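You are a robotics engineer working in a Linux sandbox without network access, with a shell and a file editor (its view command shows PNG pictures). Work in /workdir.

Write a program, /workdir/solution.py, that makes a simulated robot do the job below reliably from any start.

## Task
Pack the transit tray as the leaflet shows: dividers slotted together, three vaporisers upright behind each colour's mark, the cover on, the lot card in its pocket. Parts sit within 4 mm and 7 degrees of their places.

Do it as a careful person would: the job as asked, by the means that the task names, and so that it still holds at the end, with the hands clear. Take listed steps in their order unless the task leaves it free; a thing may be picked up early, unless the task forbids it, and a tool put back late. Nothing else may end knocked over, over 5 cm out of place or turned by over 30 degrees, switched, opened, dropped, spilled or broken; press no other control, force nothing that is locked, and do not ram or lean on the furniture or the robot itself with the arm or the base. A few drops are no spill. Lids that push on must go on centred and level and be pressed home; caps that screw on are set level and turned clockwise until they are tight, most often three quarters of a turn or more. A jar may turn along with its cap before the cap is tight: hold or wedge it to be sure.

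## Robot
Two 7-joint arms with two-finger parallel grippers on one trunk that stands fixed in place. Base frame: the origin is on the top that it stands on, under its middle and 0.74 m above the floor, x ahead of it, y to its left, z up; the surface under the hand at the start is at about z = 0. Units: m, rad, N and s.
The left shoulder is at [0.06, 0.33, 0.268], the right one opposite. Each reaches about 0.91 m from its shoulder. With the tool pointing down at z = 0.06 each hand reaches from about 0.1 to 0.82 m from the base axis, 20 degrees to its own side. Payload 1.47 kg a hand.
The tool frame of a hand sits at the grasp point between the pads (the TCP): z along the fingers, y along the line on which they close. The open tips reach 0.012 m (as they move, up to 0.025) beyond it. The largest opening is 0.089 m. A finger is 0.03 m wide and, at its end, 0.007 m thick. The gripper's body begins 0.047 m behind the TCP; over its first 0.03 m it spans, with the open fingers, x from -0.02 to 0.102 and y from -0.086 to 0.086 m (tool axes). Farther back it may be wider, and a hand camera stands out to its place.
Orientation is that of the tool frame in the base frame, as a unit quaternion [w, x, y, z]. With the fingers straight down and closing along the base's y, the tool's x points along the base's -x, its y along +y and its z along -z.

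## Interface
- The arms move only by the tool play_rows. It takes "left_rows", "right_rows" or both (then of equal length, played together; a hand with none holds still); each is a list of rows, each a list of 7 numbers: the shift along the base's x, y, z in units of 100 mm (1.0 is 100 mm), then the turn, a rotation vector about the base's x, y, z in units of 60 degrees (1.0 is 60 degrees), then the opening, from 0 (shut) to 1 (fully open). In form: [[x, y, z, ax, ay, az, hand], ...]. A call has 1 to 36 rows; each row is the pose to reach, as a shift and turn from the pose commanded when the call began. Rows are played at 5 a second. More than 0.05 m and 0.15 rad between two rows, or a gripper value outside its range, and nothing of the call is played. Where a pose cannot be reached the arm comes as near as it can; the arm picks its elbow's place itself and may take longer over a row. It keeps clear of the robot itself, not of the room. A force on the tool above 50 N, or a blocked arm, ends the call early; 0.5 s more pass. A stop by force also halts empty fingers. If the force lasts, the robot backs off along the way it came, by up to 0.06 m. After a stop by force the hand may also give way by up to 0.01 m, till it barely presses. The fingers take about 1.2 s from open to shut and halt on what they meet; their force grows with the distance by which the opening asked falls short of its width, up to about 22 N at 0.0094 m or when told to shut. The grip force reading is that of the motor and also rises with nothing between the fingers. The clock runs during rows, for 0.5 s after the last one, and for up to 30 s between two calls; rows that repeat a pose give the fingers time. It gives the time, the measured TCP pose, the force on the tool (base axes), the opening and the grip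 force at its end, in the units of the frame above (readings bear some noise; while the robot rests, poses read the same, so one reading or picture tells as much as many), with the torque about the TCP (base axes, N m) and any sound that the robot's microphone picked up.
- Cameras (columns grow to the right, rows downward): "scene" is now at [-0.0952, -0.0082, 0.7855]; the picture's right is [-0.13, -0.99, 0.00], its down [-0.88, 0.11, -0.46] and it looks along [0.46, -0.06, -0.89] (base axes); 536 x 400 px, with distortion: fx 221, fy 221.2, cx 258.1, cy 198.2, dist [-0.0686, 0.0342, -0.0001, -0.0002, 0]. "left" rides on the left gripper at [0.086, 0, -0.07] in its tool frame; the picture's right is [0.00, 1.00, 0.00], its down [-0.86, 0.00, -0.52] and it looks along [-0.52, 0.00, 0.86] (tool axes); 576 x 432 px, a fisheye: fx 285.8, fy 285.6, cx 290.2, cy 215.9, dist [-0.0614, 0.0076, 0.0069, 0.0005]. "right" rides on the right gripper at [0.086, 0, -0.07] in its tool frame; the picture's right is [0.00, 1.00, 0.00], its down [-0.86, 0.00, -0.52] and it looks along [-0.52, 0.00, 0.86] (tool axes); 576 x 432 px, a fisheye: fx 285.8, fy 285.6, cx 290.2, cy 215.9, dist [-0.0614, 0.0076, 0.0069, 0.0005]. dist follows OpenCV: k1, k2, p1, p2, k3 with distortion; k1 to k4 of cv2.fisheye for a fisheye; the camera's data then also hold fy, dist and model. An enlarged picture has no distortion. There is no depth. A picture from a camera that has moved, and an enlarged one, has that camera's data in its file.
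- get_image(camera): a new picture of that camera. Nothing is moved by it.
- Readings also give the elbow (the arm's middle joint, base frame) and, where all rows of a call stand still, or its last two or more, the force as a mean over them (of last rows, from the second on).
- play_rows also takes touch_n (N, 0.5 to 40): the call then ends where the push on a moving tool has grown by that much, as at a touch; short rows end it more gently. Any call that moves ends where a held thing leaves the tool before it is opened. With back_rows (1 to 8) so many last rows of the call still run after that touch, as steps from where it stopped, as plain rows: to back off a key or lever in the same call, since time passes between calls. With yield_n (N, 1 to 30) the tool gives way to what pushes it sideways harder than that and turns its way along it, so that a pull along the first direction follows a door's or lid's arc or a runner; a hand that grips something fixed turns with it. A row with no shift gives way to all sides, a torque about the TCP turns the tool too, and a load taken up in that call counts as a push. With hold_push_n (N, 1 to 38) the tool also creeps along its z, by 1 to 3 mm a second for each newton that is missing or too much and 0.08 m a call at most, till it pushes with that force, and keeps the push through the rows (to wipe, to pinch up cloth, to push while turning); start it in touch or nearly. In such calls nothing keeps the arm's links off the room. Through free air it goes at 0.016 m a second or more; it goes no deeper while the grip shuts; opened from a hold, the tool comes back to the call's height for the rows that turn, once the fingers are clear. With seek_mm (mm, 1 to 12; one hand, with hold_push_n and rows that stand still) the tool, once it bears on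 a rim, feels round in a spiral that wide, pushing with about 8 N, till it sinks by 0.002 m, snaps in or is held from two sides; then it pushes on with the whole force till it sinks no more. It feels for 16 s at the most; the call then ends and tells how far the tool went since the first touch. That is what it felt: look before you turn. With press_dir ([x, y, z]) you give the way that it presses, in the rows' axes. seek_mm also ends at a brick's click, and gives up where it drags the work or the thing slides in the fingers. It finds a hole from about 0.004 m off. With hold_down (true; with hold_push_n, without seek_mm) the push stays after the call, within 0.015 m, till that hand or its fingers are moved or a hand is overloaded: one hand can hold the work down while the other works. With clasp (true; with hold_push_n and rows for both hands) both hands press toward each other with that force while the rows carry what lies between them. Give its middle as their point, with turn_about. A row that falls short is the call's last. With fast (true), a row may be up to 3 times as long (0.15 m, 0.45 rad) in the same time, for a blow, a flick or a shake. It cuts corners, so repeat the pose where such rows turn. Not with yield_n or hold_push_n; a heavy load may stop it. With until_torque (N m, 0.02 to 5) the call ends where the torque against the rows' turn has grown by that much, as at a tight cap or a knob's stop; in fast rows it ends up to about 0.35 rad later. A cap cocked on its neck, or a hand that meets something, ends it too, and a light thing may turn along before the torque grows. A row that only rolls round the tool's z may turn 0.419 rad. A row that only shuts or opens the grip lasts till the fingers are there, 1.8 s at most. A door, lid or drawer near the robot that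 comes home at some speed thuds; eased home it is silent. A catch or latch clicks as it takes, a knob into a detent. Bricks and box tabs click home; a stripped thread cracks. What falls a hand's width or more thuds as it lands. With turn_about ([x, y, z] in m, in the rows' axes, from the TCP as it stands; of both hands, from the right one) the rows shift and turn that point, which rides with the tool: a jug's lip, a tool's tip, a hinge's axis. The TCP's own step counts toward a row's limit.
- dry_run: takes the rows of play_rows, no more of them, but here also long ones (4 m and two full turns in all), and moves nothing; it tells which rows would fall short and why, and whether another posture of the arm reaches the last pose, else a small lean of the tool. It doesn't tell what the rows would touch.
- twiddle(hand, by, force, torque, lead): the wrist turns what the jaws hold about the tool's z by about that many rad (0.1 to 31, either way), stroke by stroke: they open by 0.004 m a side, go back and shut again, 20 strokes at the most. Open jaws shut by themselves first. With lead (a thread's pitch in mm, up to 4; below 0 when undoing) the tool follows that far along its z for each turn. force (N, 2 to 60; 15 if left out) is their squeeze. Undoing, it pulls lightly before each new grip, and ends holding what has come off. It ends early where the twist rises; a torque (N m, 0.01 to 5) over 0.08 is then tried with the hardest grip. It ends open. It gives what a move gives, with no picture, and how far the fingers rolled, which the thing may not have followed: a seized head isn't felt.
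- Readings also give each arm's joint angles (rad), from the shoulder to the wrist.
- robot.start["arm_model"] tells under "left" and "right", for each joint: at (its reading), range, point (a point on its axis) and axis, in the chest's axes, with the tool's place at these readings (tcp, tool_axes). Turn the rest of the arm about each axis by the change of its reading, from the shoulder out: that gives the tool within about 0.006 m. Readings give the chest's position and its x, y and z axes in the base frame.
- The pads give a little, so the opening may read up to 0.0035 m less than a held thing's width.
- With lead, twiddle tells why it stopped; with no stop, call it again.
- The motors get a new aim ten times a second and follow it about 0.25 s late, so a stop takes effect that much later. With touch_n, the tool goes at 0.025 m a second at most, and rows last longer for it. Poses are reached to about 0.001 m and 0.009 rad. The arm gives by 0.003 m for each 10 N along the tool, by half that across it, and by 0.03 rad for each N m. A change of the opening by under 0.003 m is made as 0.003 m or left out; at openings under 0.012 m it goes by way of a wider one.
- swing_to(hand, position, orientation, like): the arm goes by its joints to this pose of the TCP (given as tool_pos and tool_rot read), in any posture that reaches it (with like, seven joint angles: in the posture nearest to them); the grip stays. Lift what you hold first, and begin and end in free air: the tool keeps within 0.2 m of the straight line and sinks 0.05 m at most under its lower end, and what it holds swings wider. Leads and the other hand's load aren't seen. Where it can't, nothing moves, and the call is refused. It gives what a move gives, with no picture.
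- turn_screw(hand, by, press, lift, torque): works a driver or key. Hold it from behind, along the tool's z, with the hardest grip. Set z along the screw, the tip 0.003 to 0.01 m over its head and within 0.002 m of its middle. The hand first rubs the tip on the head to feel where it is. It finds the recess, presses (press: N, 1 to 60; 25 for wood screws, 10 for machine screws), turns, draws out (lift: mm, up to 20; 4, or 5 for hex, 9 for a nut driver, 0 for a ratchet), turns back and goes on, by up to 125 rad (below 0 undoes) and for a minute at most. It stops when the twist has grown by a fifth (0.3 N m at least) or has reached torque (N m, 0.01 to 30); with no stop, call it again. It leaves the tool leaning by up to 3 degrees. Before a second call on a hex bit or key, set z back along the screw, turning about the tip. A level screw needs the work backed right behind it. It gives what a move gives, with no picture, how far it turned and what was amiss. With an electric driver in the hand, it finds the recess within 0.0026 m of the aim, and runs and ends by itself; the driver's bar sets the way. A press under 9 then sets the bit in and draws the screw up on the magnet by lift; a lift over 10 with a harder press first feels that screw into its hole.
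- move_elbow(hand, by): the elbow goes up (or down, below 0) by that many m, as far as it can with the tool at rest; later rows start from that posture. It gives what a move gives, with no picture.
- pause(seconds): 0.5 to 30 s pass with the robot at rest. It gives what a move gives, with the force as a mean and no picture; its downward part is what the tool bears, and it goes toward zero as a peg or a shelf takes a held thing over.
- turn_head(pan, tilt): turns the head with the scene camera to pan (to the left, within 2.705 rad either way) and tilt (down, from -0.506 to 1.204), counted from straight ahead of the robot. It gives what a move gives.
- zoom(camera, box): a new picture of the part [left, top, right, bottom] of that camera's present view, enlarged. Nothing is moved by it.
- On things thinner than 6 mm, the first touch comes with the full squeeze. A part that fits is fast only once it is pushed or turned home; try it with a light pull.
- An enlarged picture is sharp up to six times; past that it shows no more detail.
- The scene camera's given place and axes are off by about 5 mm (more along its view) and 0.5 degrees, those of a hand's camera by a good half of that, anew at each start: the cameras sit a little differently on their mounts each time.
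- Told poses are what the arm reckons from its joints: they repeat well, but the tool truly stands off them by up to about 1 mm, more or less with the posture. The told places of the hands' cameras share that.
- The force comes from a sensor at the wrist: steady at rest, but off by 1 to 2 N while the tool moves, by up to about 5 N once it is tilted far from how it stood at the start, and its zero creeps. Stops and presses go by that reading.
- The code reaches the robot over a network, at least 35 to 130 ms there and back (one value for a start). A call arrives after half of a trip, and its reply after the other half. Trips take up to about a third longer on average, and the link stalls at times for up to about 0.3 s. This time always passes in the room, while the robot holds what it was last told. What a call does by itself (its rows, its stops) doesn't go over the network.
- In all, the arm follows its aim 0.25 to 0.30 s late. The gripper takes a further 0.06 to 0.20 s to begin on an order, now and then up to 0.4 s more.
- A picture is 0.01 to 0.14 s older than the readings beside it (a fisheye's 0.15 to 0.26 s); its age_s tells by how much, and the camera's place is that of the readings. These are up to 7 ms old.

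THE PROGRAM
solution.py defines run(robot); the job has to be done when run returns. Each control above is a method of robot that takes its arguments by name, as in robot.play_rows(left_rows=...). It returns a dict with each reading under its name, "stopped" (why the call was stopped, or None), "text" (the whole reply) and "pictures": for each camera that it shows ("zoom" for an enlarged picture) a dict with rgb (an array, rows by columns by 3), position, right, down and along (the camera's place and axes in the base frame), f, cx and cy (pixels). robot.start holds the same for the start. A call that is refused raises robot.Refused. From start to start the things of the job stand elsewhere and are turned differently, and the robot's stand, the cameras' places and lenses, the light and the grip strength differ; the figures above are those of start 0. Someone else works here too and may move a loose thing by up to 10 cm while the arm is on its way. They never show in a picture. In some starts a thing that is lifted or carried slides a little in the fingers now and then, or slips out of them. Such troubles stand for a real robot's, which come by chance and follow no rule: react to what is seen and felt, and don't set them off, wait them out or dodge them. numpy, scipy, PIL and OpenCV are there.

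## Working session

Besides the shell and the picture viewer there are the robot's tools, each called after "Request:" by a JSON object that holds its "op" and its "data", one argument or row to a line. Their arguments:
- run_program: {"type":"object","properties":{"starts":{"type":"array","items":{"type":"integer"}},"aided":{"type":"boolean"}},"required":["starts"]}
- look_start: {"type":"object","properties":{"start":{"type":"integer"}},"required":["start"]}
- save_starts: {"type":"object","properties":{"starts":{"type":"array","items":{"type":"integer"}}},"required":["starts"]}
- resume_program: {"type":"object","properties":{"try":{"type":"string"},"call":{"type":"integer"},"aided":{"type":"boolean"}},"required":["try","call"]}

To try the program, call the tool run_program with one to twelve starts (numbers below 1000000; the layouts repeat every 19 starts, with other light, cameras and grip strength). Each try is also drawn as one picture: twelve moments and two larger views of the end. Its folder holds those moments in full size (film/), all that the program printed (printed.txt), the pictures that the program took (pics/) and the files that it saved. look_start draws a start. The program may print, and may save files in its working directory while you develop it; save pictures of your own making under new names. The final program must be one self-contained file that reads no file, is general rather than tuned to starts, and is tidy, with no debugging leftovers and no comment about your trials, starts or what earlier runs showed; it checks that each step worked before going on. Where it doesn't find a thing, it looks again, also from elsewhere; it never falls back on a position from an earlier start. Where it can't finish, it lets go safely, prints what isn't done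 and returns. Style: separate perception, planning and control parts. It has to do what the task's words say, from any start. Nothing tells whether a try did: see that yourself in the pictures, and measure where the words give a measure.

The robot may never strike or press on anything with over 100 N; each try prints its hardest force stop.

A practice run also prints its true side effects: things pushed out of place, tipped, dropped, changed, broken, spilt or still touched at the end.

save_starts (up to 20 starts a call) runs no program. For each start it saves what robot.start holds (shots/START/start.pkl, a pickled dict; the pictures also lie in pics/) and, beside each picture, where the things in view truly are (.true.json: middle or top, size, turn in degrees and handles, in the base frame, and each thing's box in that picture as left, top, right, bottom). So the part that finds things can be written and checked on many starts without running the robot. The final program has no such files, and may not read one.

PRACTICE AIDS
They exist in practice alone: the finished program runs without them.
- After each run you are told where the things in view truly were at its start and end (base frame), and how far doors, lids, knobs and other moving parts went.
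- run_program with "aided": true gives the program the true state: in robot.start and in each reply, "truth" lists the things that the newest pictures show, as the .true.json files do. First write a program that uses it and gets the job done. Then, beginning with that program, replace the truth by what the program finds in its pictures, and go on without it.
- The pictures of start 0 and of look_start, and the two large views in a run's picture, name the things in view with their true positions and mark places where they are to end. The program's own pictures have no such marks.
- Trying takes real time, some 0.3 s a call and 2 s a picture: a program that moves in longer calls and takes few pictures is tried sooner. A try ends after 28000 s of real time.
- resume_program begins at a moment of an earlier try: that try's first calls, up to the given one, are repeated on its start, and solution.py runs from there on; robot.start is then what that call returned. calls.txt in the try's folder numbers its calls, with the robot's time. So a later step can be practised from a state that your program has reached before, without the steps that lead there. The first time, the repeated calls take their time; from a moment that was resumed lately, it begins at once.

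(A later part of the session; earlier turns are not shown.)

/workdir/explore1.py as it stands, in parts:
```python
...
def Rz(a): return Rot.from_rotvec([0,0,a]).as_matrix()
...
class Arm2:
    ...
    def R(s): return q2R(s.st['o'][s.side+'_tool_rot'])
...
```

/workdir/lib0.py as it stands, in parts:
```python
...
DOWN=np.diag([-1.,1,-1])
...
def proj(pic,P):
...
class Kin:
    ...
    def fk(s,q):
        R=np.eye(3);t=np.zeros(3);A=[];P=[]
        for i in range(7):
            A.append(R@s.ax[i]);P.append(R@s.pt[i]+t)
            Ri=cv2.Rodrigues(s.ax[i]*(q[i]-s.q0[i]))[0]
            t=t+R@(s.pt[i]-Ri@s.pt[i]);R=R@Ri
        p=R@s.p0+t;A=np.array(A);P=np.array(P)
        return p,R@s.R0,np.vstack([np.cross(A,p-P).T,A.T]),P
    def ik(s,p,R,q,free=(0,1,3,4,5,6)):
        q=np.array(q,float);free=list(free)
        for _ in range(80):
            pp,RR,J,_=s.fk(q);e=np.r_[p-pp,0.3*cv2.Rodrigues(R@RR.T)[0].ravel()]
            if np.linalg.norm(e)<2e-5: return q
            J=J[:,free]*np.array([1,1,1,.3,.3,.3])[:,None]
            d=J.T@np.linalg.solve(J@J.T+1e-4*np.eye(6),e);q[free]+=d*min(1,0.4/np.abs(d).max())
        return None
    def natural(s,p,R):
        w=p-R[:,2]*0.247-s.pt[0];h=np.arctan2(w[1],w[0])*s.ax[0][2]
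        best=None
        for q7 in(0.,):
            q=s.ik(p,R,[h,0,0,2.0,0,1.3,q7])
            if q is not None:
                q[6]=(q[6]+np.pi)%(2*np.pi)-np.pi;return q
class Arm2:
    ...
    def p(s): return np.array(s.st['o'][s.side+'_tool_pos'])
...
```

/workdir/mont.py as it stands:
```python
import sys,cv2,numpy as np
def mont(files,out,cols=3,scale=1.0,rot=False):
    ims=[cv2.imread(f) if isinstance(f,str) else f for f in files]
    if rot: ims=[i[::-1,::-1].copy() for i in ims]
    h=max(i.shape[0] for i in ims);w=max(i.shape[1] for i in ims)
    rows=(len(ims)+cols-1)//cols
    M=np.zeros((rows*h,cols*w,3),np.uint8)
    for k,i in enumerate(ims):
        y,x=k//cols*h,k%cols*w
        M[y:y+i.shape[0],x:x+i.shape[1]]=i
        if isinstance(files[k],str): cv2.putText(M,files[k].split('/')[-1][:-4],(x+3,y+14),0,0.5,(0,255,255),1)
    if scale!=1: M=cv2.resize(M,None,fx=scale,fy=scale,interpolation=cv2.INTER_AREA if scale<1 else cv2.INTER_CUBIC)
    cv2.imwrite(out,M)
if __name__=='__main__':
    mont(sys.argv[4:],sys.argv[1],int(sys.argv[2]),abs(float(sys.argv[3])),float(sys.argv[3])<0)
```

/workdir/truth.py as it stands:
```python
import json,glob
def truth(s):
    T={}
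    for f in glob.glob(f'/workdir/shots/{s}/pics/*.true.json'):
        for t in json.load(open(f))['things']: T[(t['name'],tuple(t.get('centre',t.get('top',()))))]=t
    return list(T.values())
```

View /workdir/v/a.png

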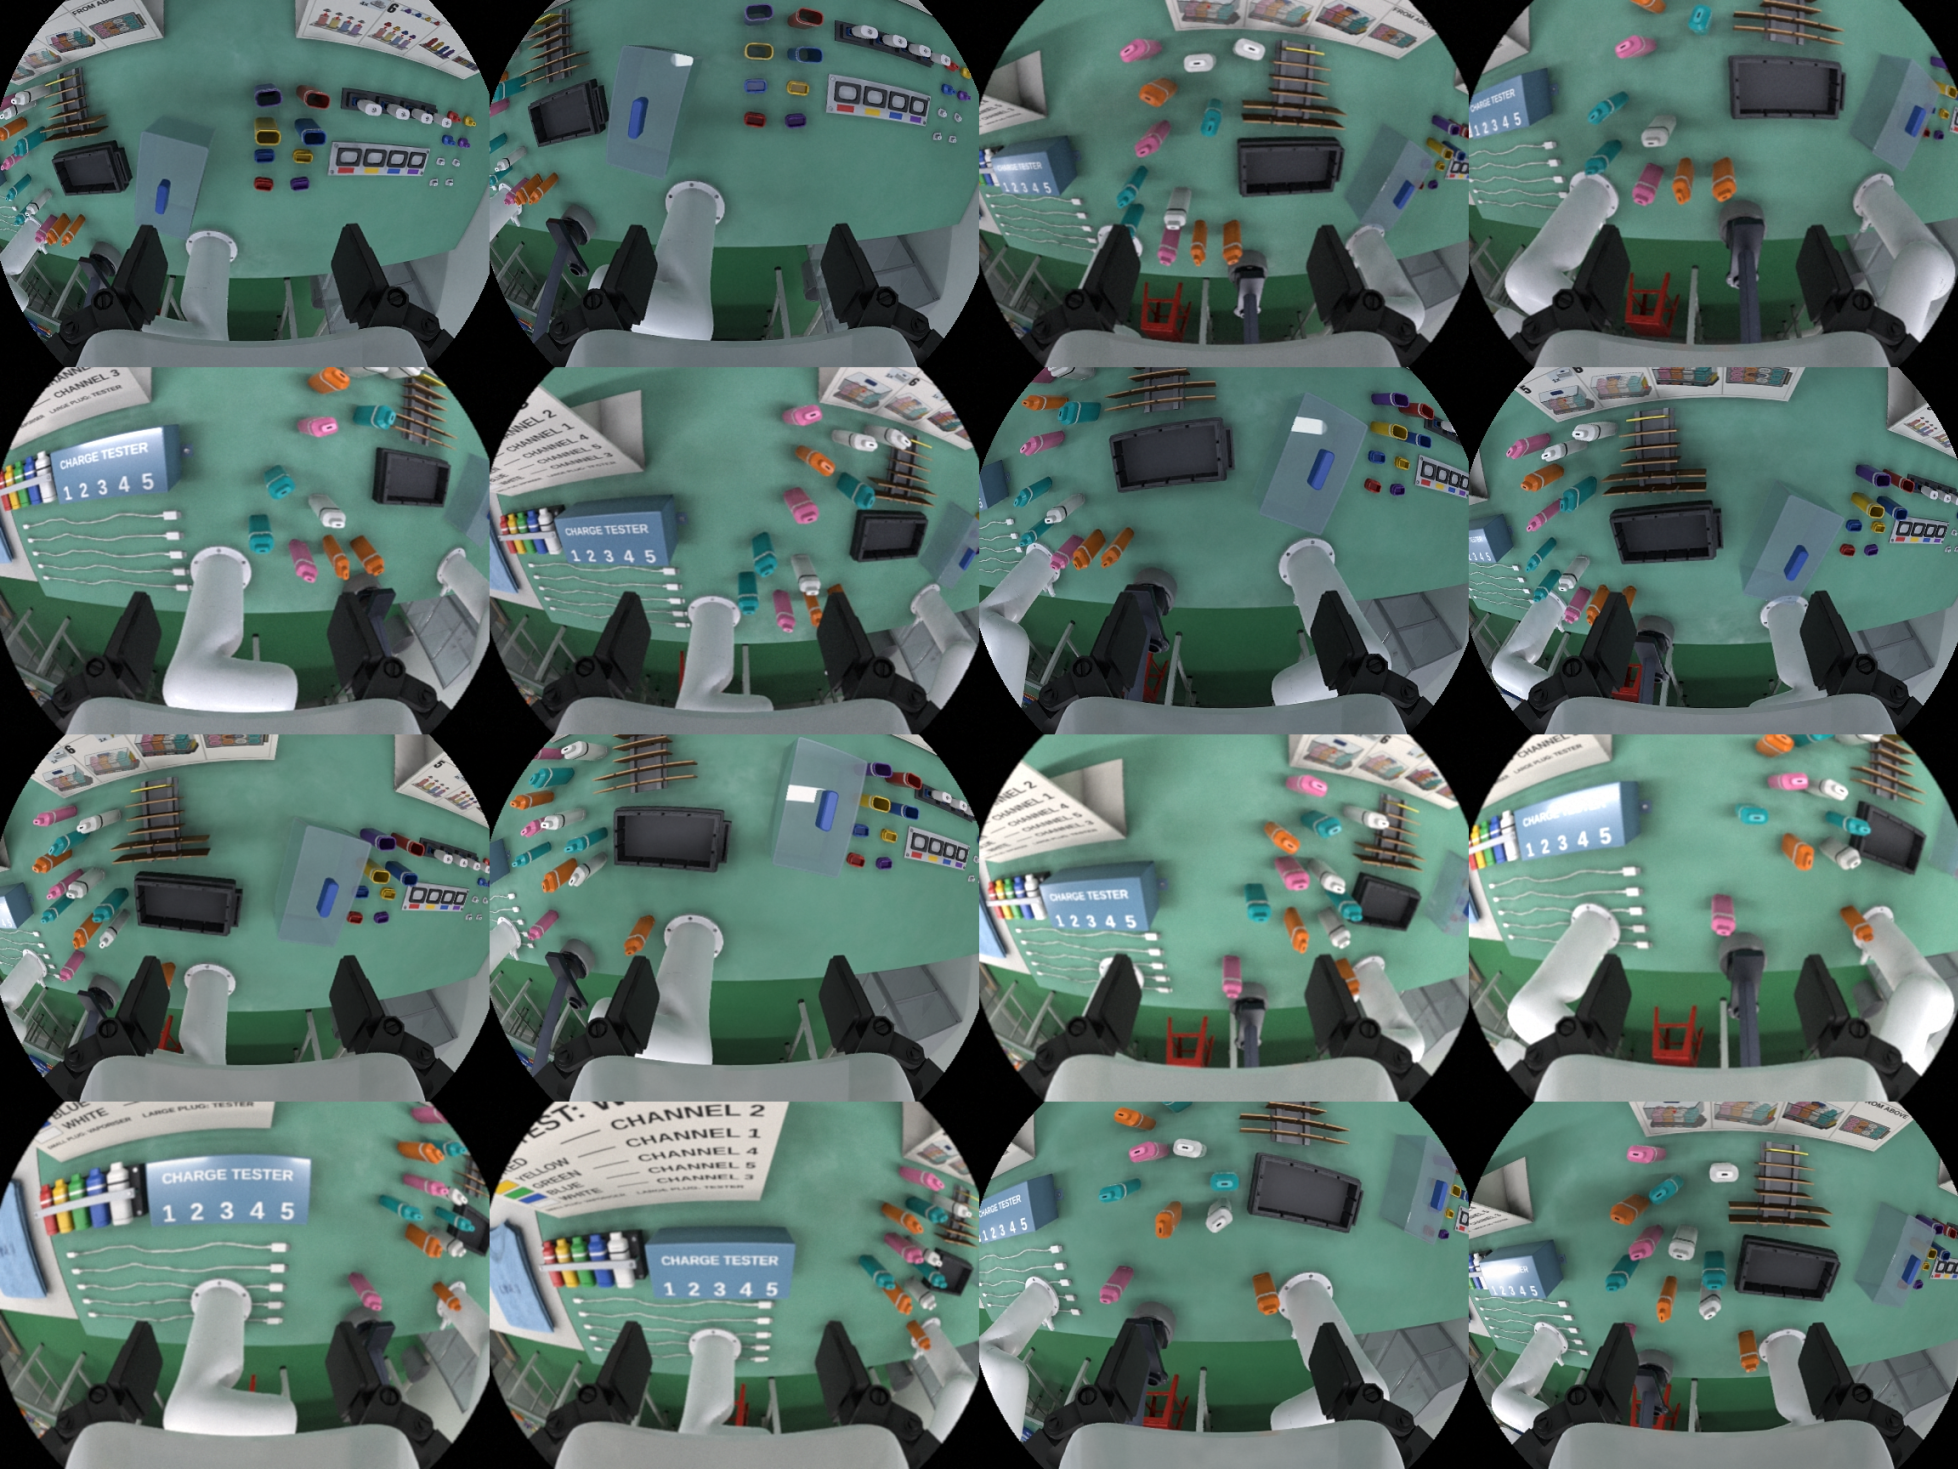

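```bash
cd /workdir && cat > t1.py <<'E'
from lib0 import *
import mont
def ortho(pic,z,x0=-0.05,x1=0.75,y0=-0.75,y1=0.7,c=0.002):
    X,Y=np.meshgrid(np.arange(x1,x0,-c),np.arange(y1,y0,-c),indexing='ij')
    uv=proj(pic,np.c_[X.ravel(),Y.ravel(),np.full(X.size,z)]).astype(np.float32).reshape(*X.shape,2)
    im=cv2.remap(pic['rgb'],uv[...,0],uv[...,1],cv2.INTER_LINEAR)[:,:,::-1].copy()
    for x in np.arange(0,0.71,0.1):
        r=int(round((x1-x)/c));im[r,::4]=(0,0,255);cv2.putText(im,'%.1f'%x,(2,r),0,0.4,(0,255,255))
    for y in np.arange(-0.7,0.71,0.1):
        r=min(im.shape[1]-1,int(round((y1-y)/c)));im[::4,r]=(0,0,255);cv2.putText(im,'%.1f'%y,(r,390),0,0.35,(0,255,255))
    return im
if __name__=='__main__':
    ims=[]
    for s in (0,17,1):
        L=pickle.load(open(f'runs/006_start{s}/log.pkl','rb'))
        ims+=[ortho(L[k][1],0) for k in (5,7)]
    mont.mont(ims,'v/a.png',2,1.25)
E
python3 t1.py; ls runs/006_start0/film
```

```text
00_0s.png
01_0s.png
02_6s.png
03_6s.png
04_6s.png
05_12s.png
06_12s.png
07_17s.png
08_17s.png
09_17s.png
10_19s.png
11_19s.png
```

View /workdir/v/a.png

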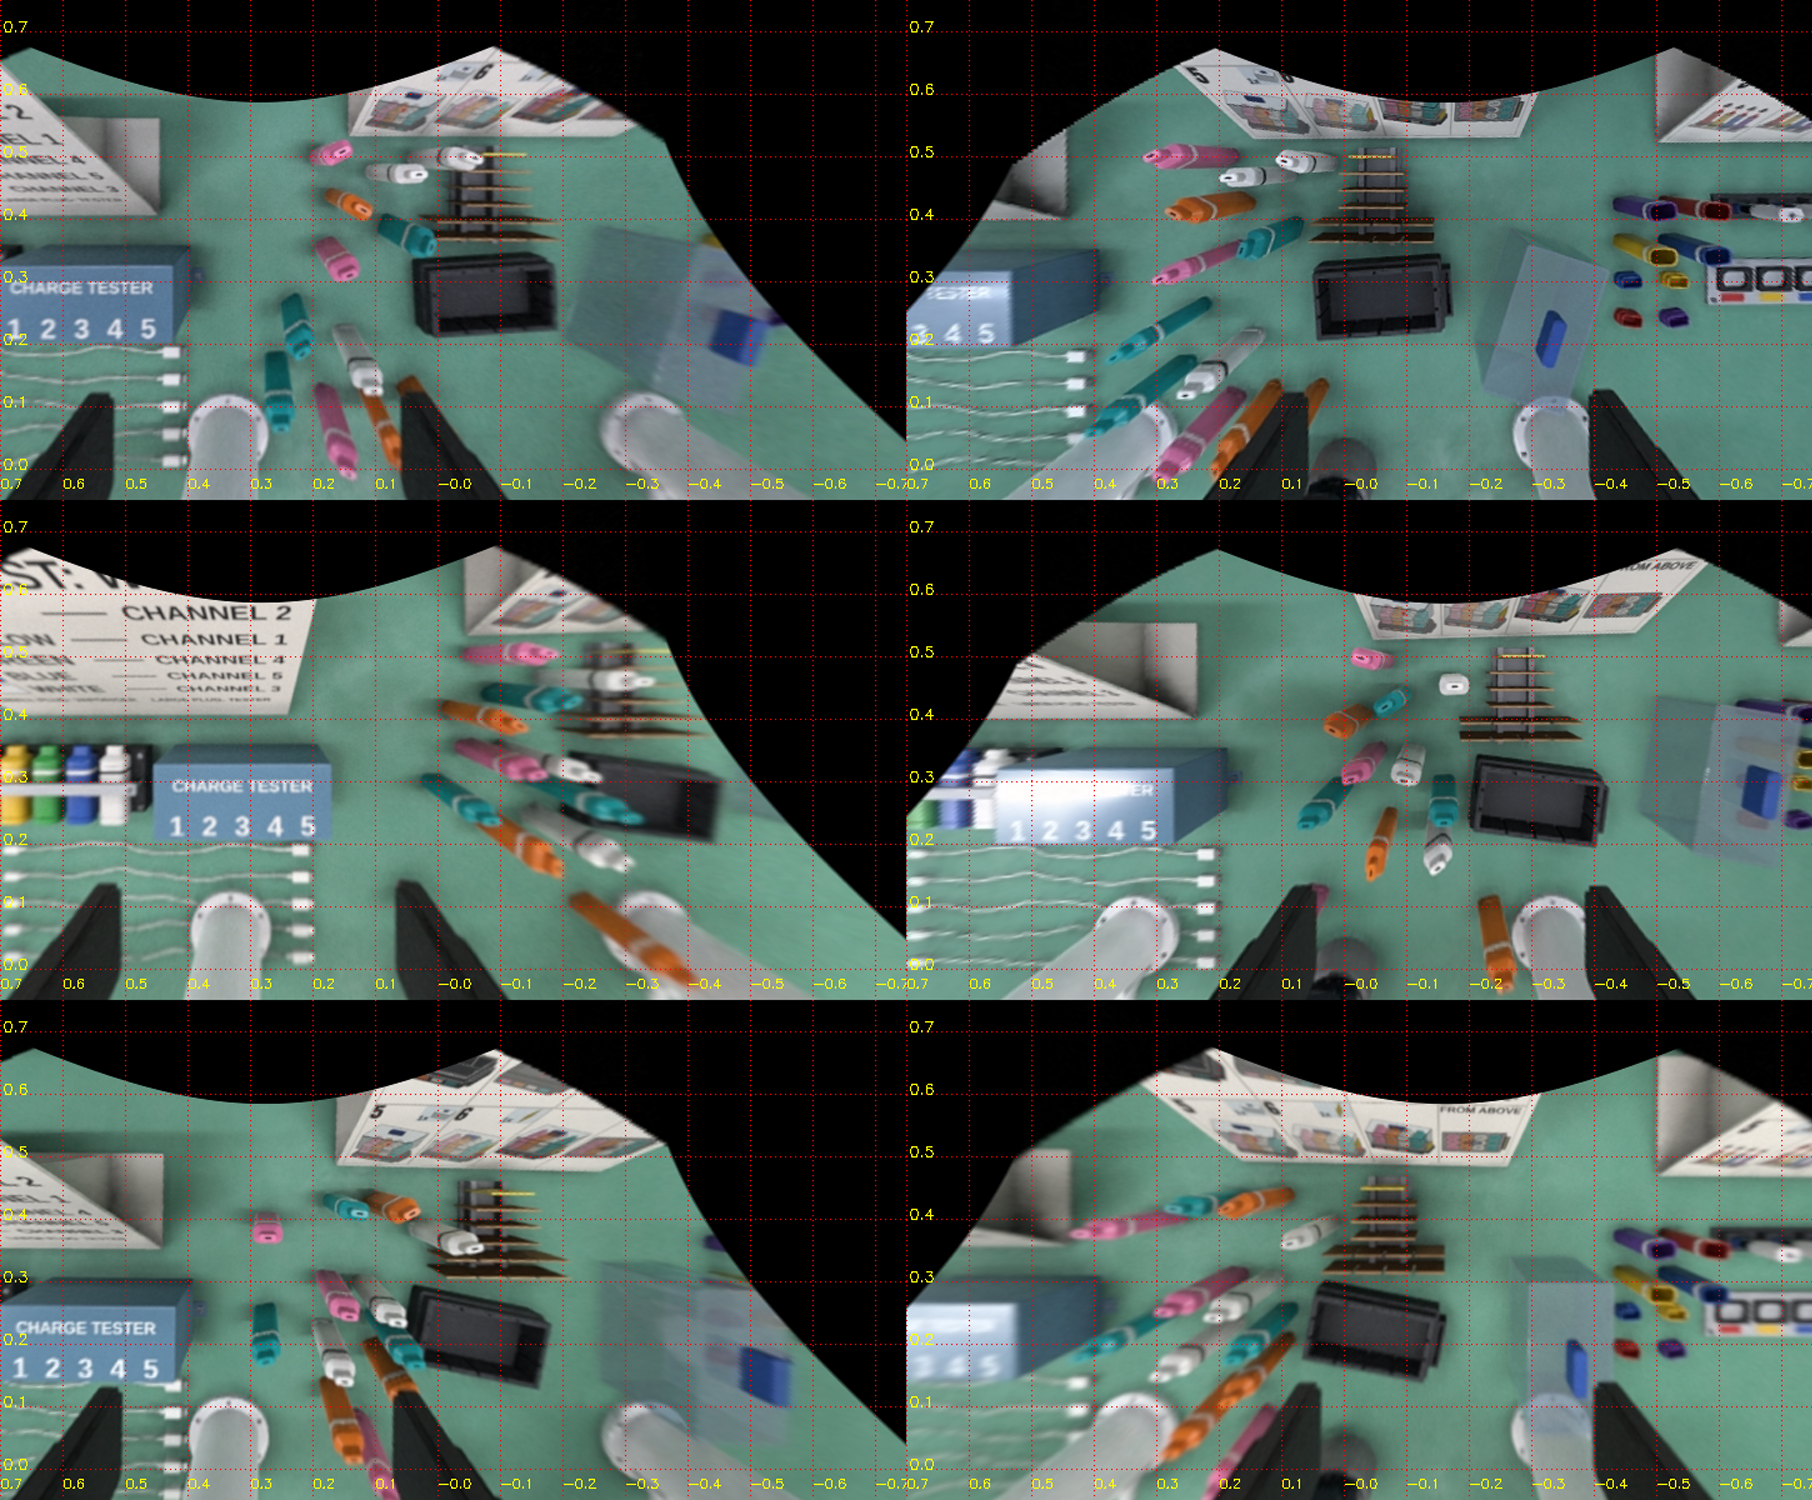

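View /workdir/runs/006_start17/film.png

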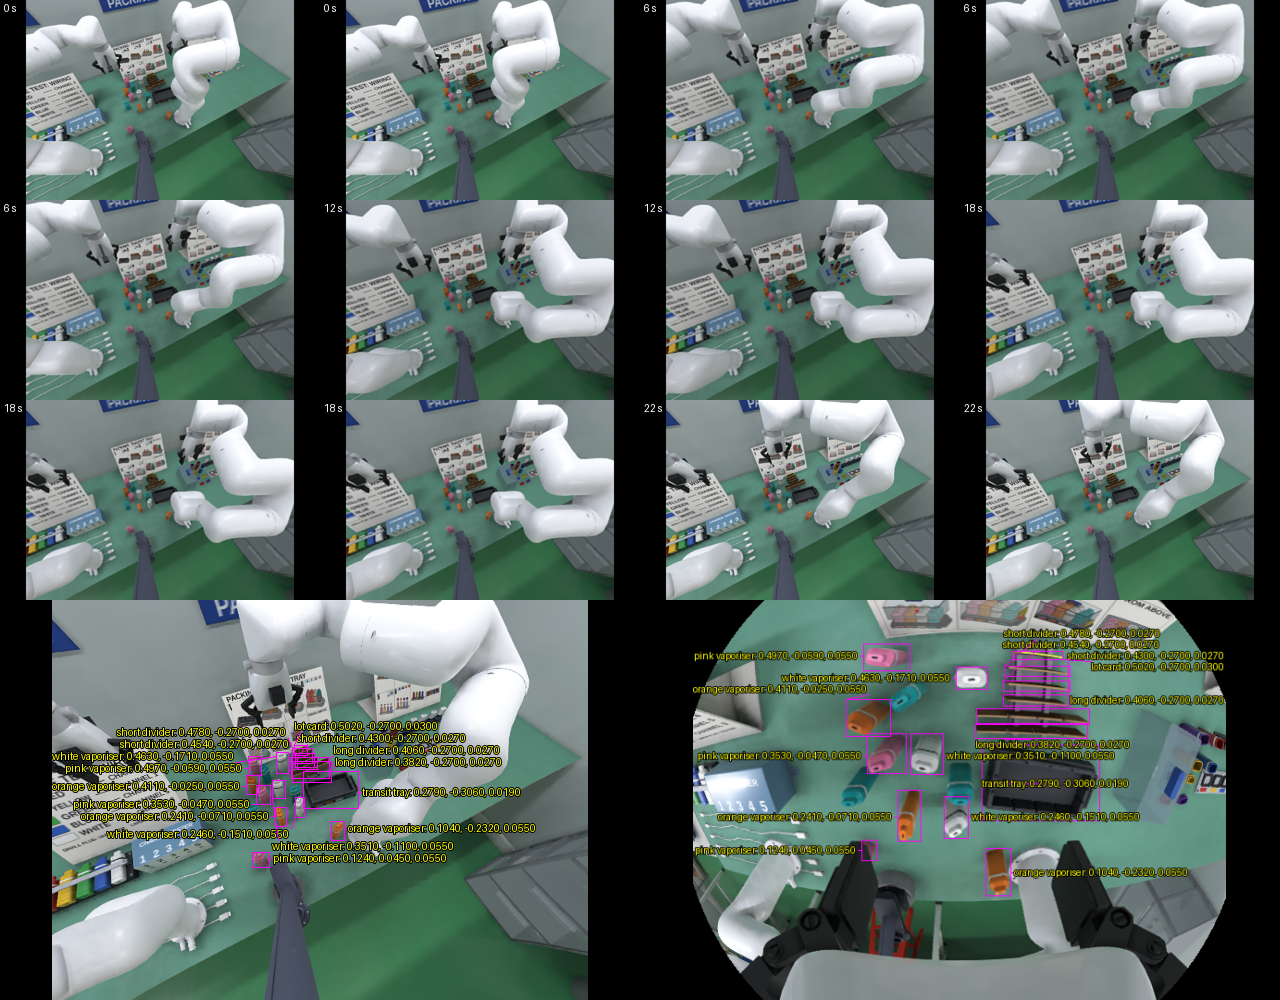

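```bash
cd /workdir && python3 - <<'E'
import cv2,mont
a=cv2.imread('shots/12/pics/000_scene.png');b=cv2.imread('shots/17/pics/000_scene.png')
ims=[]
for im in(a,b):
    im=cv2.resize(im[:280],None,fx=3,fy=3,interpolation=cv2.INTER_CUBIC)
    for u in range(0,536,50): cv2.putText(im,str(u),(u*3,12),0,0.4,(0,0,255));im[:,u*3][::6]=(0,0,255)
    for v in range(0,280,50): cv2.putText(im,str(v),(0,v*3),0,0.4,(0,0,255));im[v*3][::6]=(0,0,255)
    ims.append(im)
mont.mont(ims,'v/a.png',1,1)
E
```

```text
(no output)
```

View /workdir/v/a.png

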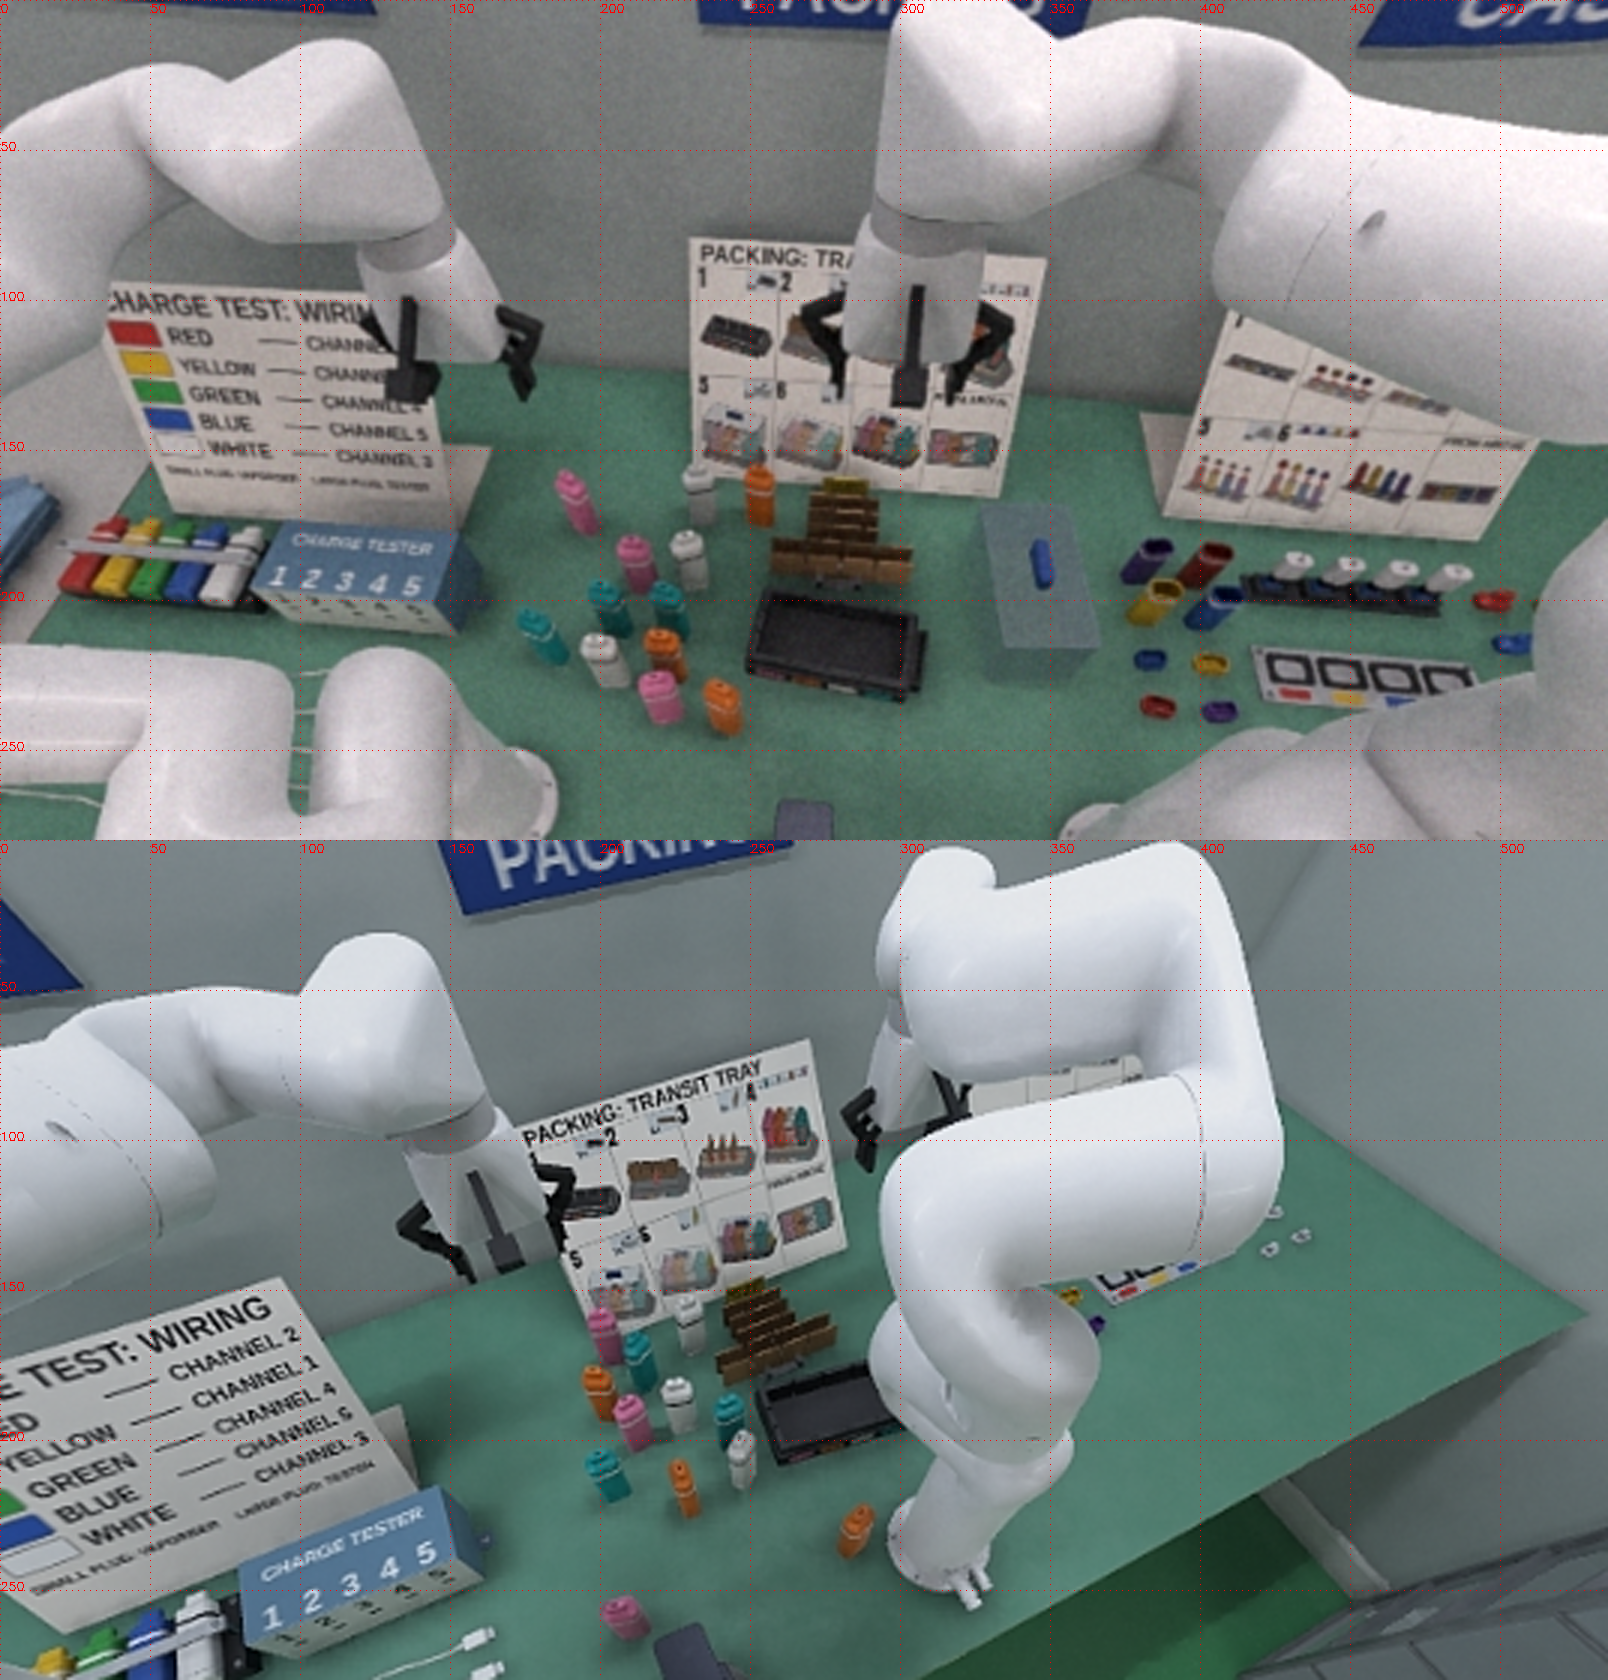

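```bash
cd /workdir && python3 - <<'E'
from lib0 import *
from scipy.optimize import least_squares
np.set_printoptions(precision=3,suppress=True)
def solve(s,foot,top,y=None):
    pic=pickle.load(open(f'shots/{s}/start.pkl','rb'))['pictures']['scene']
    if y is None:
        f=least_squares(lambda x:proj(pic,[x[0],x[1],0])[0]-foot,[0.5,0]).x;y=f[1]
    else: f=foot
    t=least_squares(lambda x:proj(pic,[x[0],y,x[1]])[0]-top,[0.5,0.2]).x
    print(s,f,t,np.degrees(np.arctan2(t[0]-f[0],t[1])))
solve(12,(333,165.5),(349,86));solve(17,(282,135.5),(269.5,66.5));solve(17,(0.405,0.24),(93,146),0.24);solve(12,(57,170),(36,94))
E
cat > t2.py <<'E'
from lib0 import *
from truth import truth
import mont
import sys
S=[0,1,3,4,5,6,9,13,14,15,16,17]
def table_col(pic):
    a=pic['rgb'][20:290:3,60:-60:3].reshape(-1,3).astype(float)+1
    l=np.log(a);m=(l[:,1]-l[:,0]>0.15)&(l[:,1]>l[:,2]-0.05)&(l[:,1]-l[:,0]<0.8)&(a[:,1]>60)
    return np.median(a[m],0),m.mean()
if __name__=='__main__':
  for s in S:
    L=pickle.load(open(f'runs/006_start{s}/log.pkl','rb'))
    print(s,[ (c[0],table_col(p)[0].astype(int).tolist(),p['rgb'][410:425,250:330].mean((0,1)).astype(int).tolist()) for c,p,st in (L[0],L[7],L[2],L[5])])
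E
python3 t2.py
```

```text
12 [ 0.535 -0.233] [0.7  0.25] 33.52079671811669
17 [ 0.556 -0.468] [0.717 0.258] 31.87560794292311
17 (0.405, 0.24) [0.539 0.283] 25.275537089738542
12 [0.392 0.9  ] [0.569 0.229] 37.63530202633667
0 [('r', [81, 124, 115], [112, 121, 127]), ('r', [84, 128, 119], [121, 129, 134]), ('l', [83, 120, 110], [115, 122, 123]), ('l', [91, 133, 121], [116, 125, 127])]
1 [('r', [92, 132, 116], [128, 133, 130]), ('r', [103, 146, 128], [147, 150, 146]), ('l', [95, 137, 121], [131, 137, 134]), ('l', [97, 141, 123], [124, 133, 130])]
3 [('r', [96, 139, 126], [127, 132, 134]), ('r', [91, 130, 119], [126, 129, 129]), ('l', [96, 137, 122], [132, 140, 135]), ('l', [106, 152, 134], [139, 153, 148])]
4 [('r', [67, 103, 95], [95, 106, 109]), ('r', [73, 111, 102], [112, 120, 123]), ('l', [74, 109, 99], [111, 117, 119]), ('l', [84, 124, 112], [110, 119, 122])]
5 [('r', [76, 117, 107], [95, 106, 108]), ('r', [83, 125, 117], [107, 118, 120]), ('l', [93, 135, 122], [128, 135, 136]), ('l', [100, 145, 131], [131, 140, 142])]
6 [('r', [106, 147, 131], [158, 160, 158]), ('r', [105, 147, 129], [159, 162, 158]), ('l', [92, 132, 117], [119, 126, 125]), ('l', [96, 137, 121], [141, 143, 143])]
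9 [('r', [94, 130, 120], [131, 134, 135]), ('r', [86, 120, 108], [128, 128, 127]), ('l', [84, 122, 109], [50, 56, 54]), ('l', [87, 126, 112], [190, 191, 199])]
13 [('r', [81, 117, 106], [116, 122, 122]), ('r', [73, 108, 96], [107, 113, 112]), ('l', [68, 94, 81], [97, 98, 95]), ('l', [73, 100, 86], [106, 104, 100])]
14 [('r', [66, 94, 89], [84, 88, 91]), ('r', [64, 91, 87], [83, 87, 89]), ('l', [67, 97, 86], [71, 79, 78]), ('l', [71, 102, 91], [129, 133, 137])]
15 [('r', [76, 117, 107], [117, 129, 133]), ('r', [70, 107, 99], [110, 121, 124]), ('l', [71, 109, 99], [100, 112, 116]), ('l', [77, 118, 107], [125, 134, 138])]
16 [('r', [77, 117, 107], [107, 116, 118]), ('r', [76, 114, 105], [113, 121, 124]), ('l', [74, 112, 102], [61, 68, 67]), ('l', [78, 117, 107], [146, 157, 163])]
17 [('r', [95, 136, 124], [135, 139, 139]), ('r', [92, 133, 119], [131, 137, 136]), ('l', [114, 161, 142], [152, 160, 157]), ('l', [102, 145, 127], [149, 151, 148])]
```

```bash
cd /workdir && cat > t3.py <<'E'
from t2 import *
import collections
np.set_printoptions(precision=2,suppress=True,linewidth=200)
D=collections.defaultdict(list)
def feat(pic):
    t=table_col(pic)[0];l=np.log((pic['rgb'].astype(np.float32)+8)/(t+8)).astype(np.float32)
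    return np.dstack([l[...,1],l[...,0]-l[...,1],l[...,2]-l[...,1]])
extra={0:[('teal',(0.385,0.075)),('teal',(0.262,0.238)),('teal',(0.172,0.258))]}
for s in S:
    L=pickle.load(open(f'runs/006_start{s}/log.pkl','rb'));T=truth(s)
    for c,p,st in L:
        F=feat(p)
        def add(k,P):
            P=np.atleast_2d(P);uv=proj(p,P)
            for (u,v),q in zip(uv,P):
                if 0<v<250 and 60<u<516 and np.linalg.norm((q-p['position'])[:2])<0.3: D[k].append(F[int(round(v)),int(round(u))])
        for t in T:
            c=np.array(t['centre']);R=Rz(np.radians(t['yaw']))
            if 'vap' in t['name']:
                add(t['name'][:4]+'_sh',[c+R@[x,0,0.039] for x in(-0.014,0.014)]);add(t['name'][:4]+'_slot',c+[0,0,0.0543]);add(t['name'][:4]+'_body',c+[0,0,-0.01])
            if 'tray' in t['name']: add('tray',[c+R@[x,y,0] for x in(-0.07,0,0.07) for y in(-0.03,0,0.03)])
            if 'divider' in t['name']: add('div',[c+R@[x,0,0.022] for x in(-0.02,0.02)]);add('divside',[c+R@[x,0,0.012] for x in(-0.035,0.035)])
            if 'card' in t['name']: add('card',[c+R@[x,0,0.025] for x in(-0.02,0.02)])
        if s==0:
            add('handle',[[0.282,-0.285,0.119]]);add('cover',[np.array([0.282,-0.285,0.096])+Rz(-0.31)@[x,y,0] for x in(-.07,0.07) for y in(-.035,.035)])
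            for k,c in extra[0]: add(k,[[*c,z] for z in(0.05,0.06,0.09)])
for k,v in D.items():
    v=np.array(v);print(k,len(v),*np.percentile(v,[10,50,90],axis=0).T)
E
python3 t3.py
```

```text
handle 4 [-0.5  -0.4  -0.32] [-0.02  0.04  0.09] [0.64 0.67 0.72]
cover 12 [-0.1  -0.06 -0.04] [0.16 0.17 0.18] [0.14 0.15 0.16]
tray 405 [-1.33 -0.92 -0.67] [0.29 0.33 0.36] [0.14 0.17 0.2 ]
div 458 [-1.08 -0.39 -0.02] [0.27 0.49 0.62] [-0.27 -0.07  0.08]
divside 478 [-1.48 -0.51 -0.07] [0.3  0.51 0.66] [-0.36 -0.12 -0.  ]
card 54 [-0.32 -0.07  0.3 ] [0.16 0.39 0.44] [-0.64 -0.38 -0.14]
pink_sh 217 [-0.41 -0.2   0.02] [0.64 0.9  0.94] [0.27 0.4  0.44]
pink_slot 105 [-0.75 -0.13  0.14] [0.61 0.84 0.99] [0.26 0.37 0.47]
pink_body 114 [-0.63 -0.32 -0.1 ] [0.53 0.83 0.92] [0.17 0.33 0.42]
oran_sh 182 [-0.46 -0.27 -0.06] [0.49 0.95 1.  ] [-0.81 -0.6  -0.13]
oran_slot 85 [-0.85 -0.26 -0.04] [0.78 0.91 1.07] [-0.87 -0.52 -0.2 ]
oran_body 106 [-0.73 -0.4  -0.16] [0.5  0.82 0.97] [-0.76 -0.45 -0.04]
whit_body 159 [-0.47 -0.01  0.37] [0.25 0.32 0.35] [0.05 0.09 0.12]
whit_sh 296 [0.14 0.35 0.48] [0.3  0.34 0.36] [0.09 0.11 0.13]
whit_slot 142 [-0.39  0.35  0.54] [0.3  0.34 0.36] [0.09 0.12 0.13]
teal 36 [-0.4  -0.19  0.03] [-1.2  -0.86 -0.08] [0.1  0.13 0.16]
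```

```bash
cd /workdir && cat > k2.py <<'E'
from lib0 import *
np.set_printoptions(precision=2,suppress=True,linewidth=160)
d=pickle.load(open('shots/15/start.pkl','rb'));K=Kin(d,'right')
rng=np.random.default_rng(0)
for z in(0.065,0.124,0.26):
  for r in(0.12,0.14,0.16,0.18,0.20):
    p=np.array([0.06+r,-0.33,z]);R=Rz(np.pi/2)@DOWN
    q=K.natural(p,R);S=[]
    for k in range(150):
        q0=rng.uniform(K.lim[:,0],K.lim[:,1]);s=K.ik(p,R,q0,free=range(7))
        if s is None: continue
        s=(s+np.pi)%(2*np.pi)-np.pi
        if s[3]<-1: s[3]+=2*np.pi
        if (s[:6]>K.lim[:6,0]+0.02).all() and (s[:6]<K.lim[:6,1]-0.02).all():
            P=K.fk(s)[3];S.append((s[3],s,P[3],P[4]))
    S.sort(key=lambda t:t[0])
    print(z,r,'nat',q,len(S))
    for t in S[:1]+S[len(S)//2:len(S)//2+1]+S[-1:]: print('      ',t[1],'elbow',t[2]-[0.06,-0.33,0],'wrist',t[3]-[0.06,-0.33,0])
E
python3 k2.py
```

```text
0.065 0.12 nat [-0.   -1.95  0.    3.44  0.    1.65  1.57] 26
       [-0.3  -0.36  0.21  2.94 -3.   -0.56 -1.79] elbow [-0.05  0.03  0.56] wrist [ 0.19 -0.02  0.31]
       [ 1.12 -0.6  -0.74  3.01  2.51 -0.71 -0.59] elbow [-0.03 -0.14  0.53] wrist [0.16 0.06 0.31]
       [ 1.7  -1.34 -1.13  3.14  2.02 -1.34  0.12] elbow [ 0.08 -0.27  0.36] wrist [0.11 0.08 0.31]
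0.065 0.14 nat [-0.   -1.45  0.    3.37  0.    1.22  1.57] 32
       [-0.32 -0.28  0.24  2.87 -3.01 -0.55 -1.76] elbow [-0.03  0.02  0.56] wrist [ 0.21 -0.01  0.31]
       [ 1.74  0.72 -2.17  2.98 -2.3  -0.82 -2.79] elbow [0.01 0.18 0.51] wrist [ 0.17 -0.07  0.31]
       [-1.8  -1.59  1.28  3.09 -1.86 -1.61  2.96] elbow [0.12 0.27 0.28] wrist [ 0.13 -0.07  0.31]
0.065 0.16 nat [-0.   -1.13  0.    3.3   0.    0.97  1.57] 29
       [ 0.37 -0.21 -0.31  2.8   3.02 -0.54 -1.4 ] elbow [-0.01 -0.02  0.57] wrist [0.23 0.01 0.31]
       [ 1.25 -0.47 -0.95  2.87  2.51 -0.66 -0.69] elbow [ 0.01 -0.11  0.54] wrist [0.21 0.06 0.31]
       [-1.79 -1.49  1.3   3.02 -1.85 -1.53  3.04] elbow [0.11 0.27 0.31] wrist [ 0.15 -0.08  0.31]
0.065 0.18 nat [-0.   -0.91  0.    3.23  0.    0.82  1.57] 40
       [-0.56 -0.15  0.5   2.74 -3.   -0.55 -1.76] elbow [0.01 0.02 0.56] wrist [ 0.25 -0.01  0.31]
       [-1.38  1.28  1.84  2.93  1.9  -1.34 -0.02] elbow [ 0.1  -0.26  0.37] wrist [0.18 0.08 0.31]
       [-0.73 -1.38  1.15  3.14  1.15  1.38  0.85] elbow [-0.18  0.22  0.34] wrist [0.12 0.05 0.31]
0.065 0.2 nat [-0.   -0.74  0.    3.17  0.    0.71  1.57] 51
       [-0.84 -0.1   0.78  2.67 -3.   -0.55 -1.75] elbow [0.03 0.02 0.56] wrist [ 0.27 -0.01  0.31]
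       [-0.97 -1.63  1.31  3.04  1.32  1.65  0.7 ] elbow [-0.12  0.27  0.27] wrist [0.15 0.06 0.31]
       [ 2.74  0.82 -2.51  3.14  0.63  0.82  1.18] elbow [-0.16  0.1   0.5 ] wrist [0.13 0.03 0.31]
0.124 0.12 nat [-0.   -1.68  0.    3.24  0.    1.59  1.57] 28
       [-2.89  0.56  2.99  2.87  3.03 -0.83 -1.38] elbow [-0.11 -0.04  0.54] wrist [0.19 0.01 0.37]
       [-1.32 -0.97  0.72  2.96 -2.49 -1.11 -2.75] elbow [-0.02  0.22  0.47] wrist [ 0.15 -0.07  0.37]
       [ 1.38  1.45 -2.29  3.04 -2.3  -1.52  3.02] elbow [0.09 0.27 0.34] wrist [ 0.11 -0.08  0.37]
0.124 0.14 nat [-0.   -1.47  0.    3.2   0.    1.41  1.57] 48
       [ 2.86  0.48 -2.95  2.81 -3.02 -0.81 -1.76] elbow [-0.08  0.03  0.55] wrist [ 0.21 -0.01  0.37]
       [-1.3  -0.87  0.78  2.89 -2.48 -1.06 -2.66] elbow [-0.02  0.2   0.49] wrist [ 0.18 -0.07  0.37]
       [ 0.7  -1.76 -0.76  3.14 -0.76  1.76  2.27] elbow [-0.2  -0.22  0.25] wrist [ 0.08 -0.05  0.37]
0.124 0.16 nat [-0.   -1.28  0.    3.16  0.    1.26  1.57] 52
       [-2.81  0.4   2.89  2.75  3.01 -0.79 -1.37] elbow [-0.06 -0.03  0.56] wrist [0.23 0.02 0.37]
       [ 1.62 -1.15 -0.97  2.89  2.25 -1.3  -0.17] elbow [ 0.06 -0.25  0.41] wrist [0.17 0.07 0.37]
       [ 2.68  1.4  -2.58  3.13  0.56  1.41  1.11] elbow [-0.24  0.15  0.36] wrist [0.09 0.03 0.37]
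0.124 0.18 nat [-0.   -1.11  0.    3.12  0.    1.13  1.57] 60
       [ 2.76  0.32 -2.84  2.68 -3.01 -0.77 -1.76] elbow [-0.04  0.03  0.56] wrist [ 0.25 -0.01  0.37]
       [ 2.11  1.76 -2.16  3.01  1.01  1.83  0.65] elbow [-0.11  0.27  0.24] wrist [0.13 0.06 0.37]
       [ 0.08 -1.11 -0.11  3.12 -0.11  1.14  1.65] elbow [-0.24 -0.03  0.44] wrist [ 0.1  -0.01  0.37]
0.124 0.2 nat [-0.   -0.96  0.    3.07  0.    1.03  1.57] 55
       [-0.38 -0.25  0.32  2.62 -3.03 -0.77 -1.72] elbow [-0.02  0.02  0.56] wrist [ 0.28 -0.01  0.37]
       [-1.92  1.89  2.09  2.93 -1.12  1.99  2.6 ] elbow [-0.05 -0.28  0.2 ] wrist [ 0.16 -0.07  0.37]
       [ 2.99  0.97 -2.96  3.06  0.18  1.05  1.44] elbow [-0.21  0.04  0.48] wrist [0.12 0.01 0.37]
0.26 0.12 nat [-0.   -1.4   0.    2.79  0.    1.75  1.57] 61
       [ 0.57 -0.78 -0.25  2.57  2.96 -1.33 -1.14] elbow [-0.14 -0.1   0.51] wrist [0.19 0.03 0.51]
       [ 1.48 -1.77 -0.4   2.7  -0.48  2.16  2.85] elbow [-0.01 -0.3   0.26] wrist [ 0.1  -0.07  0.51]
       [-0.07 -1.4   0.03  2.79  0.03  1.75  1.51] elbow [-0.28  0.02  0.37] wrist [0.04 0.   0.51]
0.26 0.14 nat [-0.   -1.31  0.    2.78  0.    1.67  1.57] 75
       [-2.75  0.67  2.94  2.52  3.01 -1.29 -1.3 ] elbow [-0.13 -0.06  0.53] wrist [0.21 0.02 0.51]
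       [ 1.29 -1.65 -0.46  2.7  -0.52  2.04  2.65] elbow [-0.06 -0.29  0.29] wrist [ 0.1  -0.07  0.51]
       [ 0.   -1.31 -0.    2.78 -0.    1.67  1.57] elbow [-0.27 -0.    0.4 ] wrist [ 0.06 -0.    0.51]
0.26 0.16 nat [-0.   -1.21  0.    2.76  0.    1.6   1.57] 83
       [ 0.5  -0.61 -0.28  2.47  2.97 -1.26 -1.25] elbow [-0.1  -0.07  0.54] wrist [0.23 0.02 0.51]
       [-1.64 -1.79  0.5   2.64  0.63  2.22  0.23] elbow [0.05 0.29 0.25] wrist [0.14 0.07 0.51]
       [ 0.07 -1.22 -0.04  2.76 -0.04  1.6   1.63] elbow [-0.26 -0.02  0.42] wrist [ 0.08 -0.    0.51]
0.26 0.18 nat [-0.   -1.12  0.    2.73  0.    1.53  1.57] 75
       [ 2.7   0.52 -2.87  2.42 -3.   -1.24 -1.82] elbow [-0.09  0.06  0.55] wrist [ 0.25 -0.02  0.51]
       [ 1.54 -1.7  -0.57  2.62 -0.68  2.13  2.79] elbow [ 0.02 -0.3   0.27] wrist [ 0.15 -0.07  0.51]
       [-0.15 -1.13  0.09  2.73  0.08  1.54  1.46] elbow [-0.24  0.04  0.44] wrist [0.1  0.01 0.51]
0.26 0.2 nat [-0.   -1.03  0.    2.7   0.    1.47  1.57] 81
       [ 2.78  0.44 -2.89  2.36 -3.03 -1.21 -1.75] elbow [-0.07  0.04  0.55] wrist [ 0.27 -0.01  0.51]
       [-1.64  1.64  2.52  2.59 -0.72  2.07  2.72] elbow [ 0.01 -0.3   0.29] wrist [ 0.17 -0.07  0.51]
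       [-0.05 -1.03  0.03  2.7   0.03  1.47  1.54] elbow [-0.22  0.01  0.46] wrist [0.12 0.   0.51]
```

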